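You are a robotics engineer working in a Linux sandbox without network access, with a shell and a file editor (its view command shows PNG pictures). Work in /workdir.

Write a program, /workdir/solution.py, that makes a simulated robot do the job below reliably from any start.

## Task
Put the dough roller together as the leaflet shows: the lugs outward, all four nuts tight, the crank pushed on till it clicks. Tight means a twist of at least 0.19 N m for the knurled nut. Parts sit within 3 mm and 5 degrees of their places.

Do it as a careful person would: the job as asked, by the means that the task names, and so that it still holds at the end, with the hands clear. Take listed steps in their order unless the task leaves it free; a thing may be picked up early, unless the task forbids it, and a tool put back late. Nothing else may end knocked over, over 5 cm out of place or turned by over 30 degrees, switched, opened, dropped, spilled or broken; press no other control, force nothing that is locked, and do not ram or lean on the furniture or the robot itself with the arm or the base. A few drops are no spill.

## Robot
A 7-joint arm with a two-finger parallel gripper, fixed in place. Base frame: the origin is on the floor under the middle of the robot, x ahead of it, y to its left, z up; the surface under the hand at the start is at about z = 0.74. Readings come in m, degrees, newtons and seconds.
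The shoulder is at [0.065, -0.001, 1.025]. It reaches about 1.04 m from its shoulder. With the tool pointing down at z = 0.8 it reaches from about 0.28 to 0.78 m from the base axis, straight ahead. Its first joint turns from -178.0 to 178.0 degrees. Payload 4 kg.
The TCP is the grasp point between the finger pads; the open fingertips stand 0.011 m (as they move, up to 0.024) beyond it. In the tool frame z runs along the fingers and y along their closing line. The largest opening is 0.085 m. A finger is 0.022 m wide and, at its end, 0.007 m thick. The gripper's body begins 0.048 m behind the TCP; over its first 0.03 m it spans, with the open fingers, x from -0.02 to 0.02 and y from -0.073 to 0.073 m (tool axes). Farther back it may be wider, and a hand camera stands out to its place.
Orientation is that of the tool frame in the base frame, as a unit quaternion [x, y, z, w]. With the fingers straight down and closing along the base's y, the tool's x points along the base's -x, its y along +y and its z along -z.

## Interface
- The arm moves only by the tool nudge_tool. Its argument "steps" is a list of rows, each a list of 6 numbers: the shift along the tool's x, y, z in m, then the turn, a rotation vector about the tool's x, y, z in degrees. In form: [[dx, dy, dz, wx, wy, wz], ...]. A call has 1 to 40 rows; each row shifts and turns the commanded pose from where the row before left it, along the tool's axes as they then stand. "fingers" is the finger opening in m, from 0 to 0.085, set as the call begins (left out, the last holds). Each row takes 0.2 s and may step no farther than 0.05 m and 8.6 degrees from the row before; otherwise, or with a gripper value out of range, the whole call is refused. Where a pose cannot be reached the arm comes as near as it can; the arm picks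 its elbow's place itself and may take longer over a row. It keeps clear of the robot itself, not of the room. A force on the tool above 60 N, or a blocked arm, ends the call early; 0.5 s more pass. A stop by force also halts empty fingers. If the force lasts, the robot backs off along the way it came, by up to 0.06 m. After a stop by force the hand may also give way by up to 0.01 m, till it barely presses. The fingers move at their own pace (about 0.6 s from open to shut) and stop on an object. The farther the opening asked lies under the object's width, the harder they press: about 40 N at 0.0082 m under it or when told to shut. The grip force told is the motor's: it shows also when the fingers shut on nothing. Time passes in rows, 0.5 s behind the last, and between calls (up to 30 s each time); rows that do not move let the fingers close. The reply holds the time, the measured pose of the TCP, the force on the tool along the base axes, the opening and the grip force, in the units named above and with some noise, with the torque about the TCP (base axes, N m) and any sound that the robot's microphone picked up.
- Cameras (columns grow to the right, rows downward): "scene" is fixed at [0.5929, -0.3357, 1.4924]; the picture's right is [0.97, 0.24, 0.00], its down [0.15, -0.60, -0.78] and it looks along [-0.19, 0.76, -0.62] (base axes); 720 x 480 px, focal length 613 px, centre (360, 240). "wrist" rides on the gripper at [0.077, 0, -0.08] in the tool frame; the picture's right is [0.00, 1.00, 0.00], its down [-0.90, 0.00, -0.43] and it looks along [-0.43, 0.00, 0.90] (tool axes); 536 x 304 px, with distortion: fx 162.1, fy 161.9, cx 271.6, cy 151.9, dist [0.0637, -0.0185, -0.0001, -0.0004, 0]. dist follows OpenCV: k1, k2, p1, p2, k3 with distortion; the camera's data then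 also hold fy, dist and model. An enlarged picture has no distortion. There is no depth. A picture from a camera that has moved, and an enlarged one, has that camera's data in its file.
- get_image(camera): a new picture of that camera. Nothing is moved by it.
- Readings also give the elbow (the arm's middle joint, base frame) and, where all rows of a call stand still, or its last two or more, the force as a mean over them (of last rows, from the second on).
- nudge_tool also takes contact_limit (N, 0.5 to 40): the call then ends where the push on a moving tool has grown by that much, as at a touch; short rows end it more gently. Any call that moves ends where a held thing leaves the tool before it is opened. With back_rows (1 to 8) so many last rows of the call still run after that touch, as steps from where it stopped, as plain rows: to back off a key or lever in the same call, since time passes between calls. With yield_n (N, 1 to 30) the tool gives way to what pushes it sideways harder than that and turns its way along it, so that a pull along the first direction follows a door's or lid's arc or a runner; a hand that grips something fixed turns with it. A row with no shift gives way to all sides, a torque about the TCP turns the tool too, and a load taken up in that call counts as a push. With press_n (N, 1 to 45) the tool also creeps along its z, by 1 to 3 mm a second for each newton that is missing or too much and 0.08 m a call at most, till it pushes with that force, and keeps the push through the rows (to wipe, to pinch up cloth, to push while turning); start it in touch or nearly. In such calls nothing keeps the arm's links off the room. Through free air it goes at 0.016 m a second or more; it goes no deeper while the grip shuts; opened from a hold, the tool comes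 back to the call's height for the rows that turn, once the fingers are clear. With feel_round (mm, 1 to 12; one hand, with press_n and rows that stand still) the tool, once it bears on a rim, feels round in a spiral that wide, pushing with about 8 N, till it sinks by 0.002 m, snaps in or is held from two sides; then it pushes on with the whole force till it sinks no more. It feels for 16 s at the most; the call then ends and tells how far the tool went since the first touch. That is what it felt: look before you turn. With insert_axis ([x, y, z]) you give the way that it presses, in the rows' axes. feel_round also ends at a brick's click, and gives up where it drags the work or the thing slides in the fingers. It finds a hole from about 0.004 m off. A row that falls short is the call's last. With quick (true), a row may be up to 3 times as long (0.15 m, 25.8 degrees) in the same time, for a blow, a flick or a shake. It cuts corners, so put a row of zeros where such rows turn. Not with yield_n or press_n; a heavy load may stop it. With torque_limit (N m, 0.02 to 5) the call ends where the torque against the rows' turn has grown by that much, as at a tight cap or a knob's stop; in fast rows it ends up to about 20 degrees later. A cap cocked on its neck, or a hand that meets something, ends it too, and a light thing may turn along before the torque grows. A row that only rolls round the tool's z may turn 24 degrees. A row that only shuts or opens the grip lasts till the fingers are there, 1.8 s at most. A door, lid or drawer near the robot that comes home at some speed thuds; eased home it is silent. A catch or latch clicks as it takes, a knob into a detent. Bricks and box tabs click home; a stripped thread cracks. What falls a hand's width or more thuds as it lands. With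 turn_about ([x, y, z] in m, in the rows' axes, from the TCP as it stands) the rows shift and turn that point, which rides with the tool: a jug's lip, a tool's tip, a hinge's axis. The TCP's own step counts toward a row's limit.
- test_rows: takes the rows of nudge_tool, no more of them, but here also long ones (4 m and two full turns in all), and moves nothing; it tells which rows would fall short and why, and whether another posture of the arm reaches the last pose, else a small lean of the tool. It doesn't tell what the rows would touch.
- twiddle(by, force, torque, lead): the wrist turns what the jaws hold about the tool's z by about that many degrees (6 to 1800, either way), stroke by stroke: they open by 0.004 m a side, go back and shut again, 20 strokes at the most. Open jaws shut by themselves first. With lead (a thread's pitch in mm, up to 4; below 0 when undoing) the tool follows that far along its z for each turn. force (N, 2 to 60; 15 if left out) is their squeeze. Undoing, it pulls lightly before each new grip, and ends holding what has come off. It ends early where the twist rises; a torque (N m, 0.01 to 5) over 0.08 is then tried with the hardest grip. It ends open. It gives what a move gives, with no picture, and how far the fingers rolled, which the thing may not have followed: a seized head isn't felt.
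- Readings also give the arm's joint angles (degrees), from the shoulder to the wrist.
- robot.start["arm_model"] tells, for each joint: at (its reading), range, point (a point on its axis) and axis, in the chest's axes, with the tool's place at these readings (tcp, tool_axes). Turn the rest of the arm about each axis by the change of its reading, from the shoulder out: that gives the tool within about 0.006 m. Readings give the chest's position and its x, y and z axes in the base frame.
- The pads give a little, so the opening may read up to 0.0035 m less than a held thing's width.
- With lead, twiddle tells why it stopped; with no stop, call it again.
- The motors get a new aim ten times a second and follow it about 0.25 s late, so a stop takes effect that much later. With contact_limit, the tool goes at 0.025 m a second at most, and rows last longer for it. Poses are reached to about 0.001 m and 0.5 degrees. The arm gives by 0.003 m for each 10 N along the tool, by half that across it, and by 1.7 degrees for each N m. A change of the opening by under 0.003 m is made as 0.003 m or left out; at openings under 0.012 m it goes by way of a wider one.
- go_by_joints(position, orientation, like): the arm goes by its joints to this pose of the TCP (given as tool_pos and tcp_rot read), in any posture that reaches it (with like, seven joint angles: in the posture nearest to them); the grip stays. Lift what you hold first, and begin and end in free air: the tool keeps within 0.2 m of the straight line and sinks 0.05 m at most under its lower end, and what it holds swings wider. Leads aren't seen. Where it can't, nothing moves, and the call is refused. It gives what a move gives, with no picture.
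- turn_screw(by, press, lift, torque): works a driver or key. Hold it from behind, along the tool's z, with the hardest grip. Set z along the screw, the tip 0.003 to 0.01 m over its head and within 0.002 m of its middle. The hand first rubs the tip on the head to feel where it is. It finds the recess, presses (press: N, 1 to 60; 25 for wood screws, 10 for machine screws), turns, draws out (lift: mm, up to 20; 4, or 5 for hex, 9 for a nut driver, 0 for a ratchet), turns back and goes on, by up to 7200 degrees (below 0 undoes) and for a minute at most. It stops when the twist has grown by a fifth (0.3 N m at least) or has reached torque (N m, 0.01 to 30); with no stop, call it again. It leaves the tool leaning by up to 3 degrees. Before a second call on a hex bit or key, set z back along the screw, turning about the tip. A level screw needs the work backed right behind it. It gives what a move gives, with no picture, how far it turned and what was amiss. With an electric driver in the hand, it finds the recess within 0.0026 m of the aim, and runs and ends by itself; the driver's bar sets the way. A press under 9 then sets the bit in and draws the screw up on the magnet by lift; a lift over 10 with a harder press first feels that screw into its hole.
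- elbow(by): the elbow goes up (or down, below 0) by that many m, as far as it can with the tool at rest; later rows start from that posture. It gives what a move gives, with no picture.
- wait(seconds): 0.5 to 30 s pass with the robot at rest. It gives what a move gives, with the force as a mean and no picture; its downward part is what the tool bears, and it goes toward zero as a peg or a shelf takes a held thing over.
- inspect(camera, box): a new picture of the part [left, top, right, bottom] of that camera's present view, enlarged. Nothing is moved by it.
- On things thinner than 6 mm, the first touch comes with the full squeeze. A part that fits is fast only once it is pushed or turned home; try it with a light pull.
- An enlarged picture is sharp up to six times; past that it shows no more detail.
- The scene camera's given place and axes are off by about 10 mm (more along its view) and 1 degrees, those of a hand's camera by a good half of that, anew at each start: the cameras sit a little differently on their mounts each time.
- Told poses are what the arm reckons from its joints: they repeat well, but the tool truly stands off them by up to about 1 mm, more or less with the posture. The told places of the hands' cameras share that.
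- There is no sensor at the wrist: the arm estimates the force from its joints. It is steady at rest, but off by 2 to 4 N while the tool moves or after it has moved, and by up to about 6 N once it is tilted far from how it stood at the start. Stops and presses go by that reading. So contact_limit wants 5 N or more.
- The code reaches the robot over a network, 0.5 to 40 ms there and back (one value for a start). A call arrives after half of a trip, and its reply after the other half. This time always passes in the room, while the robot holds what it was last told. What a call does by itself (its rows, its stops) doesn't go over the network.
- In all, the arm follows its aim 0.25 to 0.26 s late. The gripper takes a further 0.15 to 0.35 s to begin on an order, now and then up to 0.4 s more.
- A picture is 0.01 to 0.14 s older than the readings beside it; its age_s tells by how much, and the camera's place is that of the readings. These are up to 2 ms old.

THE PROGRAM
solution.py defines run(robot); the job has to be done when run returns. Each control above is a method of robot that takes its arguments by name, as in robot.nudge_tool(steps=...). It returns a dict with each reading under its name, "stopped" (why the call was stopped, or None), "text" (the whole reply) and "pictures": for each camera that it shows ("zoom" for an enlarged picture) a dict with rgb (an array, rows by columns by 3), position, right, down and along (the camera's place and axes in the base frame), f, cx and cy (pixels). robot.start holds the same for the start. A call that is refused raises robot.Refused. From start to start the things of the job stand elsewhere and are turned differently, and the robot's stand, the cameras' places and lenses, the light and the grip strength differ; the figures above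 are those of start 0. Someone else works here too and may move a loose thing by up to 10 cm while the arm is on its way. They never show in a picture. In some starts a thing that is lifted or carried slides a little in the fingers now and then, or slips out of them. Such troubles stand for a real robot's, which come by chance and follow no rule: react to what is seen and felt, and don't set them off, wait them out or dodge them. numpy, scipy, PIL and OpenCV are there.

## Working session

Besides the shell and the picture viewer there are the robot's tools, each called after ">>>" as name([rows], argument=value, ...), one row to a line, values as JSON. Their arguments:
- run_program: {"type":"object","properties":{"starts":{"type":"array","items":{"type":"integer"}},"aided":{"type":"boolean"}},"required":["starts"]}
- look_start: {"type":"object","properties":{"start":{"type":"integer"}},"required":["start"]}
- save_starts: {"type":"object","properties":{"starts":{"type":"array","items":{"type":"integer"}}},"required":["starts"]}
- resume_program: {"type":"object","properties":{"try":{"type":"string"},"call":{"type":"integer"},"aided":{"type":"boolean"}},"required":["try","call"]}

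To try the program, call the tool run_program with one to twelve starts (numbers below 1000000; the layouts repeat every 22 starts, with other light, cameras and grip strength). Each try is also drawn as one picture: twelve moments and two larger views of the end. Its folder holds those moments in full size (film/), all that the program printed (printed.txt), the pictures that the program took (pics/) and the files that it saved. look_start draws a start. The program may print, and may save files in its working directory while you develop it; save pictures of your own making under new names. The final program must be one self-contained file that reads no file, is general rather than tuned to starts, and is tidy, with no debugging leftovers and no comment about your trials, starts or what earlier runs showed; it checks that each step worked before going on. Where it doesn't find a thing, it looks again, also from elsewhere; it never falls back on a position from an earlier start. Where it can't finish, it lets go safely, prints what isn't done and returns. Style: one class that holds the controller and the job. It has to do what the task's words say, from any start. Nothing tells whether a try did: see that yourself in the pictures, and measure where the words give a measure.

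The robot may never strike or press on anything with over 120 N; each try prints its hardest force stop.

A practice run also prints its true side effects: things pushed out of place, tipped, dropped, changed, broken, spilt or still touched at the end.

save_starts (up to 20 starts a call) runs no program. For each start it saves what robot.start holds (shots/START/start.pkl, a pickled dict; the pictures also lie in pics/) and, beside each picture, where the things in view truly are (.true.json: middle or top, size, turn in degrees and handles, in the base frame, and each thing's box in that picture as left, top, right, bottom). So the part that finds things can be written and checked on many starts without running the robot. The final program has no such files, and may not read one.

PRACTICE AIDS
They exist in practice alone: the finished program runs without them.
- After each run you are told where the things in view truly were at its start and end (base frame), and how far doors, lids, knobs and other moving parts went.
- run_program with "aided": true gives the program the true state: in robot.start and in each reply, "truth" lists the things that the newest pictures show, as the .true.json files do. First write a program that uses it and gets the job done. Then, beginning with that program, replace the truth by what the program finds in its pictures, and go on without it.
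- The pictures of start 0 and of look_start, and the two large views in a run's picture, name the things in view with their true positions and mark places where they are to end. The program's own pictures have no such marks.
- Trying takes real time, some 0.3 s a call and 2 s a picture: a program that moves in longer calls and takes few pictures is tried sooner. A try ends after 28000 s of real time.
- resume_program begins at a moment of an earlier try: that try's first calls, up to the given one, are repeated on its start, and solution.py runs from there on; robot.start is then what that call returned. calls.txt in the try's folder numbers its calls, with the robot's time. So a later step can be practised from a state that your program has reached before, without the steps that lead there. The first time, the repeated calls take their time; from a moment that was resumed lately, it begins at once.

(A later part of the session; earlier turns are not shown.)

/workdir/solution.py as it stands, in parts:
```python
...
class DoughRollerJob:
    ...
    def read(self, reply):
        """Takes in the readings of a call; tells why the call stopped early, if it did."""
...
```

```bash
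cd /workdir && cat src/c_models.py && sed -n 1,200p src/e_plan.py
```

```text
# ---------------------------------------------------------------- the things (mm)
# The frame's x runs along the rollers toward the crank, its y from the low board to the high one.
# A block's x points to its lug. Rollers and the crank have their origin on the shaft's axis.

CHEEK, STUD, POST_TOP, STUD_TOP = 97.0, 29.0, 156.0, 182.0
SHAFT_END, BORE, COLLAR = 148.0, 16.0, 4.8
BLOCKS = {"bush": (20.0, 0.6, 12.8), "spacer": (46.0, 17.0, 29.0), "pressure block": (20.0, 7.0, 19.4)}
ROLLERS = {"driving roller": SHAFT_END, "idle roller": 110.0}
COLOUR_OF = {"bush": "brass", "spacer": "pale", "pressure block": "red", "bridge": "green", "nut": "black",
             "crank": "green", "driving roller": "pale", "idle roller": "pale"}
CRADLE_AXIS, CRADLE_LANE = 34.0, 45.0


def frame_shape():
    solids = [slab([(31.3, 105.2), (113.6, 125.7), (115.0, 119.9), (32.7, 99.4)], (-88.8, 88.8)),
              slab([(-68.0, 36.7), (-27.4, 65.2), (-24.0, 60.3), (-64.6, 31.8)], (-88.8, 88.8))]
    solids += [lathe([(POST_TOP - 0.1, 3), (STUD_TOP - 1.6, 3), (STUD_TOP - 0.1, 1.9)], "z", at, 12)
               for at in product((-CHEEK, CHEEK), (-STUD, STUD))]
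    solids.append(box((-111.8, 111.8), (-59.8, 59.8), (0, 9.8), 1.0))
    for side in (-1, 1):
        xs = side * CHEEK + np.array([-7.95, 7.95])
        solids.append(box(xs, (-39.9, 39.9), (9.8, 70.1), 0.6))
        solids += [box(xs, (end * 12.45, end * 39.9), (70.1, POST_TOP - 0.1), 0.6) for end in (-1, 1)]
    return make_shape(solids, ["wood"] * 2 + ["pale"] * 4 + ["green"], spacing=2.5)


def block_shape(kind):
    height, lug_low, lug_high = BLOCKS[kind]
    solids = [box((8.5, 13.25), (-18, 18), (0, height)), box((-13.25, -8.5), (-18, 18), (0, height)),
              box((-8.5, 8.5), (-12, 12), (0, height)),
              box((13.25, 31), (-7.45, 7.45), (lug_low, lug_high), 0.8)]
    grooves = {"bush": [(height, 1)], "spacer": [(height, 1), (0, -1)], "pressure block": [(0, -1)]}[kind]
    lines = [((-13.25, y, z), (13.25, y, z), (0, 0, up)) for z, up in grooves for y in (-6.33, 6.33)]
    for (z, up), x in product(grooves, (-13.25, 13.25)):
        arc = [(x, 6.33 * np.cos(a), z - up * 6.33 * np.sin(a)) for a in np.linspace(0, np.pi, 9)]
        lines += [(a, b, (np.sign(x), 0, 0)) for a, b in zip(arc, arc[1:])]

    def hollow(points):
        return np.any([np.hypot(points[:, 1], points[:, 2] - z) < 6.4 for z, _ in grooves], axis=0)

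    return make_shape(solids, [COLOUR_OF[kind]], lines, hollow, 1.0)


def roller_solids(end, phase):
    tooth = slab([(-3.0, 20), (3.0, 20), (1.3, 25.3), (-1.3, 25.3)], (-82.5, -70.8))
    return [lathe([(-69.2, 22), (69.2, 22)], "x", sides=40), lathe([(69.2, 11), (82, 11)], "x", sides=24),
            lathe([(82, 6), (end - 1.5, 6), (end - 0.2, 4.8)], "x", sides=16),
            lathe([(-110, 4.8), (-108.7, 6), (-82.5, 6)], "x", sides=16),
            lathe([(-82.5, 20.6), (-70.8, 20.6)], "x", sides=16)
            ] + [carry(turn("x", 22.5 * k + phase), tooth) for k in range(16)]


def cradle_shape():
    solids = [box((-104, 104), (-72, 72), (0, 6))]
    for side in (-1, 1):
        xs = side * 90, side * 104
        solids.append(box(xs, (-75, 75), (6, 28), 0.7))
        solids += [box(xs, (y + way * 7, y + way * 15), (28, 37), 0.7) for y in (-45, 45) for way in (-1, 1)]
    return make_shape(solids, ["wood"], spacing=2.5)


def bridge_shape():
    bends = np.radians(np.arange(0, 91, 22.5))
    outline = [(sx * (5.9 + 5.1 * np.cos(a)), sy * (36.9 + 5.1 * np.sin(a)))
               for sx in (-1, 1) for sy in (-1, 1) for a in bends]
    holes = [line for y in (-STUD, STUD) for z, up in ((0, -1), (12, 1)) for line in rim(0, y, z, 3.4, up)]
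    return make_shape([[(x, y, z) for x, y in outline for z in (0, 12)]], ["green"], holes, spacing=1.0)


def nut_shape():
    return make_shape([lathe([(COLLAR, 13.1), (16, 13.1)], "z"), lathe([(0, 7), (COLLAR, 7)], "z", sides=24)],
                      ["black"], rim(0, 0, 16, 3.3, 1) + rim(0, 0, 0, 3.3, -1), spacing=1.0)


def crank_shape():
    return make_shape([lathe([(0, 12.05), (25.8, 12.05)], "x"), box((17.6, 25.7), (0, 71.8), (-6.2, 6.2), 1.0),
                       lathe([(25.7, 7.9), (31.5, 12.05), (81, 12.05), (86.8, 7.9)], "x", (65.8, 0))],
                      ["green", "green", "wood"], spacing=1.2)


def leaflet_shape():
    sheet = carry(turn("x", 60), box((-210, 210), (0, 297), (0, 3)))
    return make_shape([sheet], ["pale"], spacing=5.0)


@lru_cache(None)
def shape_of(kind):
    if kind in BLOCKS:
        return block_shape(kind)
    if kind in ROLLERS:
        return make_shape(roller_solids(ROLLERS[kind], 11.25 * (kind == "idle roller")),
                          ["pale"] * 4 + ["black"], spacing=2.0, inset=6.0)
    return {"frame": frame_shape, "cradle": cradle_shape, "bridge": bridge_shape, "nut": nut_shape,
            "crank": crank_shape, "leaflet": leaflet_shape}[kind]()


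def finger_rise(opening):
    """How far the fingers move forward as they close to this opening (mm)."""
    return np.sqrt(57.5 ** 2 - (37 - (85 - opening) / 2) ** 2) - 44.0


@lru_cache(None)
def hand_shape(opening, whole=True):
    """The fingers at this opening (mm) in the tool's frame; whole adds body, cameras and wrist."""
    half, rise = opening / 2, finger_rise(opening)
    swing = np.radians(40.1) - np.arcsin((half - 5.5) / 57.5)
    knee = np.array([30.6, -83.5]) + 31.8 * np.array([np.cos(swing - 0.13), np.sin(swing - 0.13)])
    heel, joint = np.array([half + 25.7, rise - 40]), np.array([half + 7.7, rise - 33.5])

    def link(a, b, radius, width):
        ring = radius * np.array([(np.cos(t), np.sin(t)) for t in np.arange(8) * np.pi / 4])
        return slab(np.vstack([a + ring, b + ring]), (-width, width))

    finger = [box((-11, 11), (half, half + 7.5), (rise - 26.5, rise + 11)),
              slab([(half + 7.5, rise), (half + 12.5, rise - 3), (half + 2, rise - 27), (half + 4, rise - 39),
                    heel + (-2, -6), heel + (6, -1), heel + (4, 5)], (-8, 8)),
              link(joint, np.array([13.2, -77.5]), 6, 19.5), link(heel, knee, 6.5, 13.5),
              link(knee, np.array([30.6, -83.5]), 6.5, 8)]
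    solids = finger + [points * (1, -1, 1) for points in finger]
    solids.append(np.vstack([box((-11, 11), (-16, 16), (-48, -49)), box((-20, 20), (-19, 19), (-53, -78))]))
    solids.append(np.vstack([box((-18, 18), (-19, 19), (-63, -64)), lathe([(-85, 37.5), (-105, 38)], "z", sides=12)]))
    if whole:
        solids += [lathe([(-105, 38), (-150, 39)], "z", sides=12), lathe([(-150, 42), (-260, 46)], "z", sides=12),
                   box((-58, -36), (-20, 20), (-133, -88)), box((36, 74), (-47, 47), (-166, -132)),
                   box((36, 70), (-8, 8), (-115, -95)),
                   carry(shift(77, 0, -80) @ turn("y", -25.4), box((-16, 16), (-16, 16), (-28, 2)))]
    return make_shape(solids, spacing=3.0)


# ---------------------------------------------------------------- the arm

def measure_arm(start):
    """The arm's shoulder, its three lengths, and its joint limits less a margin."""
    model = start["arm_model"]
    points = np.array(model["point"] + [model["tcp"]]) + start["chest position"]
    upper, fore, hand = np.linalg.norm(np.diff(points[1::2], axis=0), axis=1)
    limits = np.array(model["range"]) + np.array([8, 6, 6, 6, 6, 5, 12])[:, None] * (1, -1)
    return Record(shoulder=np.r_[points[0, :2], points[1, 2]], upper=upper, fore=fore, hand=hand, limits=limits)


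def posture(arm, tool):
    """The joint angles that reach a tool pose with the elbow up, or None."""
    way = tool[:3, 3] - arm.hand * tool[:3, 2] - arm.shoulder
    span = np.linalg.norm(way)
    cosine = (span ** 2 - arm.upper ** 2 - arm.fore ** 2) / (2 * arm.upper * arm.fore)
    if abs(cosine) >= 1 or np.hypot(*way[:2]) < 0.19:
        return None
    bend = np.arccos(cosine)
    pitch = np.arccos(way[2] / span) - np.arctan2(arm.fore * np.sin(bend), arm.upper + arm.fore * cosine)
    swing, pitch, bend = heading(way), np.degrees(pitch), np.degrees(bend)
    rest = (turn("z", swing) @ turn("y", pitch + bend))[:3, :3].T @ tool[:3, :3]
    side, fold, roll = heading(rest[:, 2]), angle_between(rest[:, 2], UP), heading(rest[2] * (1, -1, 0))
    if abs(side) > 90:
        side, fold, roll = side + 180, -fold, roll + 180
    joints = wrap(np.array([swing, pitch, 0, bend, -side, fold, -roll]))
    return joints if ((joints > arm.limits[:, 0]) & (joints < arm.limits[:, 1])).all() else None


def tool_at(arm, joints):
    """The tool pose at these joint angles."""
    pose = shift(*arm.shoulder)
    for (twist_by, fold_by), length in zip(np.reshape(joints[:6], (3, 2)) * [(1, 1), (-1, 1), (-1, 1)],
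                                           (arm.upper, arm.fore, arm.hand)):
        pose = pose @ turn("z", twist_by) @ turn("y", fold_by) @ shift(z=length)
    return pose @ turn("z", 180 - joints[6])


def strain(arm, tool, turning=False, low=False):
    """How awkward a tool pose is for the arm; infinite out of reach.

    turning: the wrist is to turn a nut there; low: a load is to come or go by a low route.
    """
    joints = posture(arm, tool)
    if joints is None:
        return np.inf
    roll = 0.1 * abs(joints[6] - 80) if turning else 0.03 * abs(joints[6])
    return (0.15 * angle_between(tool[:3, 2], -UP) + roll + 0.6 * max(0, 35 - joints[3])
            + 0.4 * max(0, 20 - abs(joints[5])) + 15 * (low and joints[5] < 0))


def link_points(arm, tool, joints):
    """Points along the middle of the wrist and the forearm."""
    wrist = tool[:3, 3] - arm.hand * tool[:3, 2]
    elbow = arm.shoulder + arm.upper * (turn("z", joints[0]) @ turn("y", joints[1]))[:3, 2]
    return np.vstack([wrist + 0.03 * tool[:3, 2], np.linspace(wrist, elbow, 10)])


def way_up(arm, tool, legs, top):
    """Tool poses along these legs and then up to the height top, keeping within reach; or None."""
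    poses = [tool]
    for leg in legs:
        poses.append(shift(*leg) @ poses[-1])
    if any(posture(arm, pose) is None for pose in poses):
        return None
    while poses[-1][2, 3] < top - MM:
        raised = shift(z=min(0.03, top - poses[-1][2, 3])) @ poses[-1]
        outward = unit((raised[:3, 3] - arm.hand * raised[:3, 2] - arm.shoulder) * (1, 1, 0))
        for step in np.r_[0:-0.05:-0.004, 0.004:0.03:0.004]:
            joints = posture(arm, shift(*outward * step) @ raised)
            if joints is not None and joints[3] > 20:
                break
        else:
            return None
        poses.append(shift(*outward * step) @ raised)
    return poses


def room_along(arm, poses, bodies, obstacles, enough):
    """The least distance of the forearm and of bodies that ride on the tool from the obstacles."""
    least = enough
    for a, b in zip(poses[:1] + poses, poses):
        for tool, (shape, pose) in product(between(a, b, 0.008), bodies):
            least = clearance(shape, tool @ pose, obstacles, least)
            if least <= 0:
                return least
    for tool in poses:
        points = link_points(arm, tool, posture(arm, tool))
        for shape, pose in obstacles:
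            if shape.radius > 0.15:
                least = min(least, distances(shape, carry(inverse(pose), points)).min() - 0.05)
    return least


def wriggle(arm, part, grip, obstacles):
    """Short legs along the roomiest way by which the hand, with or without a part, gets up out of a tight place."""
    tool, hand = part.pose @ grip.pose, hand_shape(round(grip.width + 6))
    across = unit(tool[:3, 1] * (1, 1, 0))
    steps = np.array([0.009 * across, 0.009 * np.cross(UP, across), 0.006 * UP])
    heap, seen = [(-6, 0, [(0, 0, 0)])], set()
    while heap and len(seen) < 3000:
        worst, _, cells = heappop(heap)
        if cells[-1][2] >= 24:
            return list(np.diff(cells, axis=0) @ steps)
        for move in product((0, -1, 1), (0, -1, 1), (1, 0)):
            cell = tuple(np.add(cells[-1], move))
            if cell[2] and cell not in seen:
                seen.add(cell)
                moved = shift(*cell @ steps)
                joints = posture(arm, moved @ tool)
                if (joints is not None and joints[3] > 15
                        and clearance(hand, moved @ tool, [(part.shape, part.pose)], MM) > 0.5 * MM):
                    room = int(min(clearance(hand, moved @ tool, obstacles, 6.5 * MM),
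                                   clearance(part.shape, moved @ part.pose, obstacles, 6.5 * MM) + MM) / MM)
                    if room >= 2:
                        heappush(heap, (max(worst, -room), -cell[2], cells + [cell]))
    return None


def peril(frame, borders, point):
    """How easily a part that fell at this point would get off the table: from outside the borders (lines, as of
    a convex hull) within which the table is known to be, or by way of the frame's sloping boards."""
    x, y, _ = carry(inverse(frame), point)
    boards = (8 * (-0.11 < y < 0.15) + 16 * (-0.11 < y < -0.035)) * np.clip((0.135 - abs(x)) / 0.045, 0, 1)
    return boards + 100 * max(0, (borders @ np.r_[point[:2], 1]).max())


def low_route(arm, start, end, bodies, obstacles, floor, risk):
    """Tool poses, a row apart, by which a load gets from start to end as low as there is room for; or None.

    It keeps over the height floor, and shuns points for which risk gives a cost. The search goes back from
    the end in steps ahead, aside and up; the hand turns as it goes ahead.
    """
    first, last = posture(arm, start), posture(arm, end)
    if first is None or min(first[5], last[5]) < BENT:
        return None
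    ahead = (end - start)[:3, 3] * (1, 1, 0)
    count = int(1 + max(np.linalg.norm(ahead) / STRIDE, np.abs(last - first).max() / 20))
    steps = np.array([ahead / count, STRIDE * turn("z", heading(ahead))[:3, 1], STRIDE * UP])

    def height(tool):
        return min(lowest(shape, tool @ pose) for shape, pose in bodies) - floor

    origin, goal = ((k, 0, max(0, round(height(tool) / STRIDE))) for k, tool in ((0, start), (count, end)))

    @lru_cache(None)
    def node(cell):
        tool = start if cell == origin else end
        if cell not in (origin, goal):
            tool = tool_at(arm, first + (last - first) * np.clip(cell[0] / count, 0, 1))
            tool[:3, 3] = start[:3, 3] + cell @ steps
            tool[2, 3] += cell[2] * STRIDE - height(tool)
        joints = posture(arm, tool)
        if joints is None or joints[3] < min(20, first[3] - 4) or joints[5] < BENT:
            return None
        room = room_along(arm, [tool], bodies, obstacles, BERTH)
        enough = MM if cell[:2] in (origin[:2], goal[:2]) else BERTH
        return Record(tool=tool, joints=joints, room=room) if room >= enough else None

    def passable(a, b):
        room = max(min(a.room, b.room, 0.8 * BERTH) - MM, 0.5 * MM)
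        return (np.abs(a.joints - b.joints).max() < 40
                and room_along(arm, [a.tool, b.tool], bodies, obstacles, room) >= room)

    def cost(a, b, more=0):
        return np.linalg.norm(np.subtract(b, a) @ steps) * (1 + (a[2] + b[2]) / 2 + more)

    heap, done = [(0, 0, [goal])], set()
    while heap and len(done) < 1500 and node(origin):
        _, spent, cells = heappop(heap)
        here = cells[0]
        if here in done or not node(here) or cells[1:] and not passable(node(here), node(cells[1])):
            continue
        if here == origin:
            route = [node(cell) for cell in cells]
            return [tool for a, b in zip(route, route[1:])
                    for tool in between(a.tool, b.tool, 0.02 if min(a.room, b.room) > 0.6 * BERTH else 0.006)]
        done.add(here)
        for move in product((-1, 0, 1), repeat=3):
            cell = tuple(map(int, np.add(here, move)))
            if cell not in done and cell[2] >= 0:
                total = spent + cost(here, cell, risk(start[:3, 3] + np.add(here, cell) / 2 @ steps))
                under = (*cell[:2], origin[2])
                heappush(heap, (total + 1.2 * (cost(cell, under) + cost(under, origin)), total, [cell] + cells))
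    return None


# ---------------------------------------------------------------- grips, seats and rests

def grip_lines(kind):
    """Where a part can be pinched: (middle and closing line as a pose's origin and y, width in mm,
    how far the fingertips go past the middle in mm, cost, whether the part can be fitted so)."""
    def at(x, y, z):
        return shift(x * MM, y * MM, z * MM)

    along_x, along_z = turn("z", 90), turn("x", 90)
    if kind in BLOCKS:
        height, lug_low, lug_high = BLOCKS[kind]
```

```bash
cd /workdir && cat dev/hooks.py | sed -n 1,140p
```

```text
# ================================================================ development hooks (never in the final program)
import time as _time, pickle as _pickle
from PIL import Image as _Image
_KIND={'brass bush':'bush','spacer block':'spacer','pressure block':'pressure block','knurled nut':'nut','bearing bridge':'bridge','crank':'crank','driving roller':'driving roller','idle roller':'idle roller'}
_S=Record(n=0,pics=0,job=None,truth=[],depth=0,fits=[])
import builtins as _b
_LOG=[None]
def _p(*a):
    if _LOG[0] is None: _LOG[0]=open('log.txt','w')
    _b.print(f'[{_S.n:3d}|{_S.pics:3d}]'+' '*_S.depth,*a,flush=True,file=_LOG[0])
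def print(*a,**k):
    _p('!!',*a); _b.print(f'[{_S.n}|{_S.pics}]',*[str(x)[:160] for x in a],flush=True)
def _r(v,k=1): return np.round(np.asarray(v,float),k).tolist()
def _inframe(pose):
    r=inverse(_S.job.frame.pose)@pose
    return f'{_r(r[:3,3]*1000)} yaw {heading(r[:3,0]):.1f} tilt {angle_between(r[:3,2],UP):.1f}'
def _desc(tool):
    j=posture(_S.job.arm,tool); z=_S.job.frame.pose[:3,:3].T@-tool[:3,2]
    return f"lean {angle_between(tool[:3,2],-UP):.0f}>{heading(z):.0f} j4 {j[3]:.0f} j6 {j[5]:.0f} j7 {j[6]:.0f}"
def _overlay(view,items,name):
    im=view.rgb.copy()
    for sh,pose in items:
        b=view.blockers; view.blockers=[e for e in b if e[0] is not sh]
        e=visible_edges(sh,pose,view,300); view.blockers=b
        for p,o in zip(e.pixels,e.outline):
            cv2.circle(im,(int(round(p[0]*16)),int(round(p[1]*16))),12,(255,0,255) if o else (0,255,255),-1,cv2.LINE_AA,4)
    _Image.fromarray(im).save(f'o{_S.pics:03d}_{name}.jpg',quality=88)
class _Spy:
    def __init__(s,robot): s.r=robot; s.start=robot.start; s.Refused=robot.Refused
    def __getattr__(s,name):
        f=getattr(s.r,name)
        def call(**k):
            _S.n+=1
            try: r=f(**k)
            except Exception as e:
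                _p('REFUSED',name,e); raise
            if r.get('pictures'): _S.pics+=1
            if r.get('truth'): _S.truth=r['truth']
            o={a:b for a,b in k.items() if a not in('steps','position','orientation','like','camera','box')}
            odd=[l for l in r['text'].split('\n') if l.split(':')[0] not in ('clock','tool_pos','tcp_rot','wrist_force','mean force','torque','opening','grip_force','joint angles','elbow','chest position','chest axes',"joints allow a turn about the tool's z of") and l.strip() and not l.startswith('truth')]
            if name=='elbow': _p('   . elbow j',_r(_S.job.reply['joint angles'],0),'->',_r(r['joint angles'],0),'tool moved',_r(1000*(np.array(r['tool_pos'])-_S.job.reply['tool_pos'])),r['stopped'])
            if name in('nudge_tool','go_by_joints','twiddle','wait') and (VERBOSE or r['stopped'] or name=='twiddle' or 'heard' in r['text'] or 'press_n' in o):
                _p('   .',name,len(k.get('steps',[])),{a:(_r(b,3)) for a,b in o.items()},'t',r['clock'],'F',r['wrist_force'],'T',r['torque'],'op',r['opening'],r['grip_force'],'j',_r(r['joint angles'],0),'|',' / '.join(odd).split('; the commanded')[0].replace('the force on the tool changed by as much as was asked','touch')[:300])
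            return r
        return call
def _wrap(name,after=None,before=None):
    f=getattr(DoughRollerJob,name)
    def g(self,*a,**k):
        _S.job=self
        if before: before(self,*a,**k)
        t=_time.process_time()
        r=f(self,*a,**k)
        _S.cpu=_time.process_time()-t
        if after: after(self,r,*a,**k)
        return r
    setattr(DoughRollerJob,name,g)
_fe=fit_edges
def fit_edges(*a,**k):
    r=_fe(*a,**k); _S.fit=r; _S.fits.append(r); _S.views=a[1]; return r
_fl=fit_lying
def fit_lying(*a,**k):
    r=_fl(*a,**k); _S.mark=r[1]; _S.__dict__.setdefault('lmarks',[]).append(round(r[1],2)); return r
_lo=locate
def locate(shape,views,*a,**k):
    r=_lo(shape,views,*a,**k); _S.__dict__.setdefault('marks',[]).append([round(q[1],2) for q in r[:3]]); _S.view=views[0]; return r
def _vs_truth(part):
    c=carry(part.pose,part.shape.middle)
    T=[t for t in _S.truth if _KIND.get(t['name'])==part.kind]
    if not T: return ''
    t=min(T,key=lambda t:np.linalg.norm(c-t['centre'])); return f"err {_r((c-t['centre'])*1000)} yaw {heading(part.pose[:3,0]):.1f} vs {t['yaw']} tilt {t['tilt']}"
def _cal(self,r,rough):
    _p('calibrated',len(_S.views),'views share',round(_S.fit[1],2),'frame',_r(self.frame.pose[:3,3],4),round(heading(self.frame.pose[:3,0]),2),'x',_r(_S.fit[0]*1000))
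    for i,v in enumerate(_S.views): _overlay(v,[(self.frame.shape,self.frame.pose)],f'cal{i}')
_wrap('calibrate',_cal)
def _id(self,r,kinds,middle,views):
    r=_S.added
    _p('recognise',len(views),kinds,_r(carry(inverse(self.frame.pose),middle)*1000,0),_S.marks,'->',r and (r.kind,_inframe(r.pose),_vs_truth(r)),f'{_S.cpu:.1f}s')
    if r and (OVERLAYS>1 or len(views)>1):
        for i,v in enumerate(views): _overlay(v,[(r.shape,r.pose)],f'id{i}')
_wrap('add',None,lambda self,part:setattr(_S,'added',part))
_wrap('recognise',_id,lambda *a:(setattr(_S,'marks',[]),setattr(_S,'added',None)))
_wrap('scan',lambda self,r:(_S.pre_scan!=len(self.loose) or self.missing()) and _p('scan',_S.pre_scan,'->',len(self.loose),'missing',self.missing()),lambda self:setattr(_S,'pre_scan',len(self.loose)))
_wrap('search',lambda self,r:_p('searched; unfound',self.unfound,[(t.kind,_inframe(t.pose)) for t in self.fixed if t.kind in ('cradle','leaflet')]),lambda self:_p('search',self.missing(),'mishap',self.mishap is not None and _r(carry(inverse(self.frame.pose),self.mishap)*1000,0)))
_wrap('set_down',lambda self,r,goals:_p('set down',_S.down.kind,_inframe(_S.down.pose),_desc(self.way[0]),'kept',any(p is _S.down for p in self.loose)),lambda self,goals:setattr(_S,'down',self.held))
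def _ch(self,r,kind,seat):
    _p('choose',kind,r and f"{'seat' if r.final else 'STAGE'} w{r.grip.width:.0f} cost {r.cost:.0f} at {_inframe(r.part.pose)} {_desc(r.pick.tool)}",f'{_S.cpu:.1f}s')
_wrap('choose',_ch)
def _sl(self,r,part):
    _p('sight_lying',r,_S.lmarks,_inframe(part.pose),_vs_truth(part)); _overlay(_S.views[0],[(part.shape,part.pose)],'lying')
_wrap('sight_lying',_sl,lambda *a:setattr(_S,'lmarks',[]))
def _sh(self,r,*a):
    pose=r.tool@inverse(self.held.grip.pose); d=inverse(self.held.grip.pose)@_S.pre_grip; m=carry(inverse(self.held.grip.pose),self.held.shape.middle)-carry(inverse(_S.pre_grip),self.held.shape.middle)
    _p('sight_held share',round(_S.fits[0][1],2),round(max(f[1] for f in _S.fits),2),_S.fits[0][2],'moved',_r(m*1000,1),round(np.degrees(rotation_vector(d)[1]),1),f'{_S.cpu:.1f}s',_inframe(pose),_vs_truth(Record(kind=self.held.kind,shape=self.held.shape,pose=pose)))
    if not a: _overlay(r,[(self.held.shape,pose)],'held')
def _shb(self,*a): _S.pre_grip=self.held.grip.pose; _S.fits=[]
_wrap('sight_held',_sh,_shb)
def _ss(self,r,kind,put):
    if r[1]: _p('WRONG WAY')
    r=r[0]
    _p('sight_seated',kind,[round(float(f[1]),2) for f in _S.fits[1:]][:8],r and (_r(self.frame.pose[:3,:3].T@(r.pose[:3,3]-put.goal.seat[:3,3])*1000,2),round(colour_match(r.shape,r.pose,_S.views[0]),2),_vs_truth(r)))
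    _overlay(_S.views[0],[(shape_of(kind),r.pose if r else put.goal.seat)],'seated')
_wrap('sight_seated',_ss,lambda *a:setattr(_S,'fits',[]))
_wrap('bed_roller',lambda self,r,put:_p('bedded off',_r(self.frame.pose[:3,:3].T@(self.tool[:3,3]-put.tool[:3,3])*1000,2)))
def _sf(self,r,view):
    _p('sight_frame share',round(_S.fit[1],2),_S.fit[2],'x',_r(_S.fit[0]*1000,2))
    if self.held: _overlay(view,[(self.frame.shape,r),(self.held.shape,view.tool@inverse(self.held.grip.pose))],'frame')
_wrap('sight_frame',_sf)
_wrap('settle',lambda self,r,pose,back:_p('settled',_r(self.frame.pose[:3,:3].T@(self.tool[:3,3]-pose[:3,3])*1000,2),round(gap(self.tool,pose)[1],2),_desc(pose)))
_wrap('short_of',lambda self,r,put:_S.__dict__.get('last_short')!=_S.n and (setattr(_S,'last_short',_S.n) or 1) and _p('short',round(r*1000,2),'off',_r(self.frame.pose[:3,:3].T@(self.tool[:3,3]-put.tool[:3,3])*1000,2),'F',_r(self.frame.pose[:3,:3].T@self.reply['wrist_force'])))
_wrap('fit',lambda self,r,kind,*a:_p('== fitted',kind,'clock',self.reply['clock']))
_S.states={}
def _pic(self,view,points=None):
    _S.states[_S.pics]=dict(pose=view.pose,tool=view.tool,opening=round(self.held.grip.width if self.held else self.reply['opening']/MM),table_colour=self.table_colour,table=self.table,
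        fixed=[(t.kind,t.pose) for t in self.fixed],loose=[(t.kind,t.pose) for t in self.loose],held=self.held and (self.held.kind,self.held.grip.pose,self.held.grip.width))
_wrap('picture',_pic)
_wrap('recognise',lambda self,r,*a:_S.states[_S.pics].update(call=('recognise',a[:2],len(a[2]))))
_wrap('sight_lying',None,lambda self,part:setattr(_S,'pre',(part.kind,part.pose)))
_wrap('sight_lying',lambda self,r,part:_S.states[_S.pics].update(call=('lying',_S.pre)))
_wrap('move',lambda self,r,poses,*a,**k:VERBOSE and len(a) and a[0]==0.002 and _p('  miss',_r(self.frame.pose[:3,:3].T@(self.tool[:3,3]-poses[-1][:3,3])*1000,2),round(gap(self.tool,poses[-1])[1],2)))
_run=run
def run(robot):
    t=_time.time()
    try: _run(_Spy(robot))
    except Exception as e:
        import traceback; _p(traceback.format_exc()); print('CRASH',repr(e),traceback.extract_tb(e.__traceback__)[-1][1:3])
    finally: _pickle.dump(_S.states,open('states.pkl','wb')); print('END wall',round(_time.time()-t),'cpu',round(_time.process_time()),'fitted',len([t for t in _S.job.fixed if t.kind in STEPS]),'clock',_S.job.reply['clock'])

def _odd(r): return ' / '.join(l for l in r['text'].split('\n') if l.split(':')[0] not in ('clock','tool_pos','tcp_rot','wrist_force','mean force','torque','opening','grip_force','joint angles','elbow','chest position','chest axes',"joints allow a turn about the tool's z of") and l.strip() and not l.startswith('truth'))
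def _show(j,tag):
    F=inverse(j.frame.pose); t=F@j.tool; r=j.reply
    _p('X',tag,'t',r['clock'],'pos',np.round(t[:3,3]*1000,2).tolist(),'yaw',round(heading(t[:3,1]),1),'lean',round(angle_between(t[:3,2],-UP),2),'F',np.round(F[:3,:3]@r['wrist_force'],1).tolist(),'T',r['torque'],'op',r['opening'],'|',_odd(r)[:300])
def _truth(j,name):
    r=j.robot.get_image(camera='wrist')
    for t in r.get('truth',[]):
        if name in t['name']: _p('X   truth',t['name'],np.round(carry(inverse(j.frame.pose),t['centre'])*1000,1).tolist(),t['yaw'],t['tilt'])
def _fl2(self,r):
    L=[t for t in self.fixed if t.kind=='leaflet']
    _p('leaflet',_S.marks,L and _inframe(L[0].pose),f'{_S.cpu:.1f}s')
```

```bash
cd /workdir && sed -n 200,320p src/e_plan.py; cat build.sh; ./build.sh && cp solution.py dev/old/solution_031.py && awk 'length>120' solution.py; ./build.sh dev; python3 -c "import ast;ast.parse(open('solution.py').read())"
```

```text
        height, lug_low, lug_high = BLOCKS[kind]
        lug = (lug_low + lug_high) / 2
        return [(at(8.9, 0, lug) @ along_x, 44.2, 6, 0, True), (at(27.2, 0, lug), 14.9, 4.5, 14, True),
                (at(31, 0, lug), 14.9, 4.5, 30, True),
                (at(0, 0, height / 2), 36, 6, 8, False), (at(0, 0, height / 2) @ along_z, height, 6, 8, False)]
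    if kind in ROLLERS:
        return [(at(-2, 0, 0) @ turn("x", spin), 44, 6.5, 0, True) for spin in np.arange(0, 180, 5.625)]
    if kind == "nut":
        return [(at(0, 0, 10.4) @ turn("z", spin), 26.2, 4.3, 0, True) for spin in range(0, 180, 15)] + [
            (at(0, 0, 8) @ along_z, 16, 3, 8, False)]
    if kind == "bridge":
        return [(at(0, y, 6) @ along_x, 22, 1.5, abs(y) / 6, abs(y) < 30) for y in (0, -24, 24, -36, 36)] + [
            (at(0, 0, 6) @ along_z, 12, 4.5, 0, False)]
    return [(at(21.6, 33, 0) @ along_x, 8.1, 8, 3, False), (at(21.6, 33, 0) @ along_z, 12.4, 7, 3, False)] + [
        (at(*middle, 0) @ turn("x", spin), 24.1, 8, cost, cost < 5 and spin == 0)
        for middle, cost in (((4.5, 0), 0), ((1.5, 0), 2), ((45, 65.8), 10)) for spin in range(0, 180, 30)]


def rise_for(width, tool, table):
    """How far the tool has to rise to keep the fingertips off the table, shut on this width or just off it;
    infinite if that is too far, or the tool too flat."""
    if tool[2, 2] > -0.2:
        return np.inf
    rise = table + 2 * MM - min(lowest(hand_shape(round(width + slack)), tool) for slack in (0, 6))
    return np.inf if rise > 9 * MM else max(0, rise)


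def loose_lines(kind, pose):
    """Level lines across a small part however it lies, in the form of grip_lines; it turns as the fingers close."""
    shape, lines = shape_of(kind), []
    for yaw in range(0, 180, 10):
        line = inverse(pose) @ shift(*carry(pose, shape.middle)) @ turn("z", yaw)
        across = carry(inverse(line), shape.vertices)[:, 1]
        if np.ptp(across) < 62 * MM:
            lines.append((line @ shift(y=(across.min() + across.max()) / 2), np.ptp(across) / MM, 4, 25, None))
    return lines


def grips_for(kind, pose, table, askew=False, anyhow=False):
    """The grips on a lying part that keep the fingertips off the table; pose is the tool's in the part.

    anyhow adds loose and shallow ones, and some off the pads' middle; least is the narrowest hold they may end in.
    """
    found, shape = [], shape_of(kind)
    lines = grip_lines(kind) + (loose_lines(kind, pose) if anyhow else [])
    thinnest = min(line[1] for line in lines)
    for (line, width, beyond, cost, fits), flip, pitch in product(lines, (0, 180), range(0, 360, 5)):
        aimed = pose @ line @ turn("x", flip) @ turn("y", pitch)
        slant = 0 if kind in ROLLERS else abs(aimed[2, 1])
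        if aimed[2, 2] > -0.42 or slant > (0.75 if askew else 0.2):
            continue
        up = unit(UP - aimed[2, 1] * aimed[:3, 1])
        for aside, less in product((0, -7, 7), (0, 3)) if anyhow else [(0, 0)]:
            tool = aimed @ shift(aside * MM, 0, (beyond - less - 11 - finger_rise(width)) * MM)
            rise = rise_for(width, tool, table) / up[2]
            if rise > (9 - less) * MM:
                continue
            held = inverse(pose) @ shift(*up * rise) @ tool
            skew = angle_between(held[:3, 2], -UP) if kind == "nut" else 0
            unseen = max(0, -carry(inverse(held), shape.middle)[0])
            found.append(Record(pose=held, width=width, least=thinnest if fits is None else width,
                                cost=cost + 30 * slant + abs(aside) + 2 * less + (rise + 0.8 * unseen) / MM,
                                fits=fits and skew < 11, skew=skew))
    return found


def seats_for(kind):
    """For each part of a kind its seat in the frame, and its way in (backward from the seat, in mm)."""
    sides = [shift(-CHEEK * MM) @ turn("z", 180), shift(CHEEK * MM)]
    if kind == "nut":
        return [(side @ shift(0, y * MM, 0.168), (0, 0, 18)) for side in sides for y in (-STUD, STUD)]
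    if kind == "crank":
        return [(shift((SHAFT_END - BORE) * MM, 0, 0.090), (BORE + 4, 0, 0))]
    height, entry = {"bush": (70, 90), "driving roller": (90, 78), "spacer": (90, 70), "idle roller": (136, 32),
                     "pressure block": (136, 27), "bridge": (POST_TOP, 30)}[kind]
    return [(side @ shift(z=height * MM), (0, 0, entry)) for side in ([np.eye(4)] if kind in ROLLERS else sides)]


def twins(kind):
    """The turns of a part in its seat that come to the same."""
    axis, step = {"nut": ("z", 15), "bridge": ("z", 180), "crank": ("x", 10), "driving roller": ("x", 22.5),
                  "idle roller": ("x", 22.5)}.get(kind, ("z", 360))
    return [turn(axis, angle) for angle in np.arange(0, 360, step)]


def grounded(shape, pose):
    """The pose, turned like this one, in which a shape stands on the origin."""
    return shift(*-carry(pose, shape.middle)[:2], -lowest(shape, pose)) @ pose


def rests(kind):
    """The ways in which a part can lie on the table, the upright one first."""
    if kind in BLOCKS:
        turns = [np.eye(4), turn("x", 90), turn("x", -90), turn("y", -90), turn("x", 180)]
    elif kind in ROLLERS:
        turns = [turn("y", 1.3)]
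    else:
        turns = [turn("x", angle) for angle in {"nut": (0, 90, 180), "bridge": (0, 90), "crank": (0, 180)}[kind]]
    return [grounded(shape_of(kind), pose) for pose in turns]


def lying_poses(kind, spot, table, level):
    """Poses in which a part may lie at a spot: upright, in its other rests, or askew on something."""
    shape = shape_of(kind)
    lying = [shift(z=CRADLE_AXIS * MM)] * (kind in ROLLERS) + rests(kind)
    yaws = range(0, 360, 4 if kind in ROLLERS else 9)
    poses = [shift(*spot[:2], table) @ turn("z", yaw) @ rest for rest in lying[:1 if level else None]
             for yaw in ([0] if kind == "nut" and abs(rest[2, 2]) > 0.9 else yaws)]
    if level:
        return poses
    if kind in ROLLERS:
        turns = [turn("z", yaw) @ turn("y", tilt) for yaw in yaws for tilt in (-24, -12, 0, 12, 24)]
    else:
        vectors = Rotation.random(400 if kind == "nut" else 3000, 0).as_rotvec()
        turns = [twist(np.r_[0, 0, 0, vector]) for vector in vectors]
    return poses + [shift(*spot) @ turned @ shift(*-shape.middle) for turned in turns]
#!/bin/bash
# ./build.sh            -> the final program;  ./build.sh dev [python statements] -> with tracing hooks
cd /workdir
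cat src/*.py > solution.py
if [ "$1" = dev ]; then cat dev/hooks.py >> solution.py; printf 'VERBOSE=False\nOVERLAYS=1\n%s\n' "$2" >> solution.py; fi
python3 -m py_compile solution.py && wc -l solution.py
2028 solution.py
2178 solution.py
```

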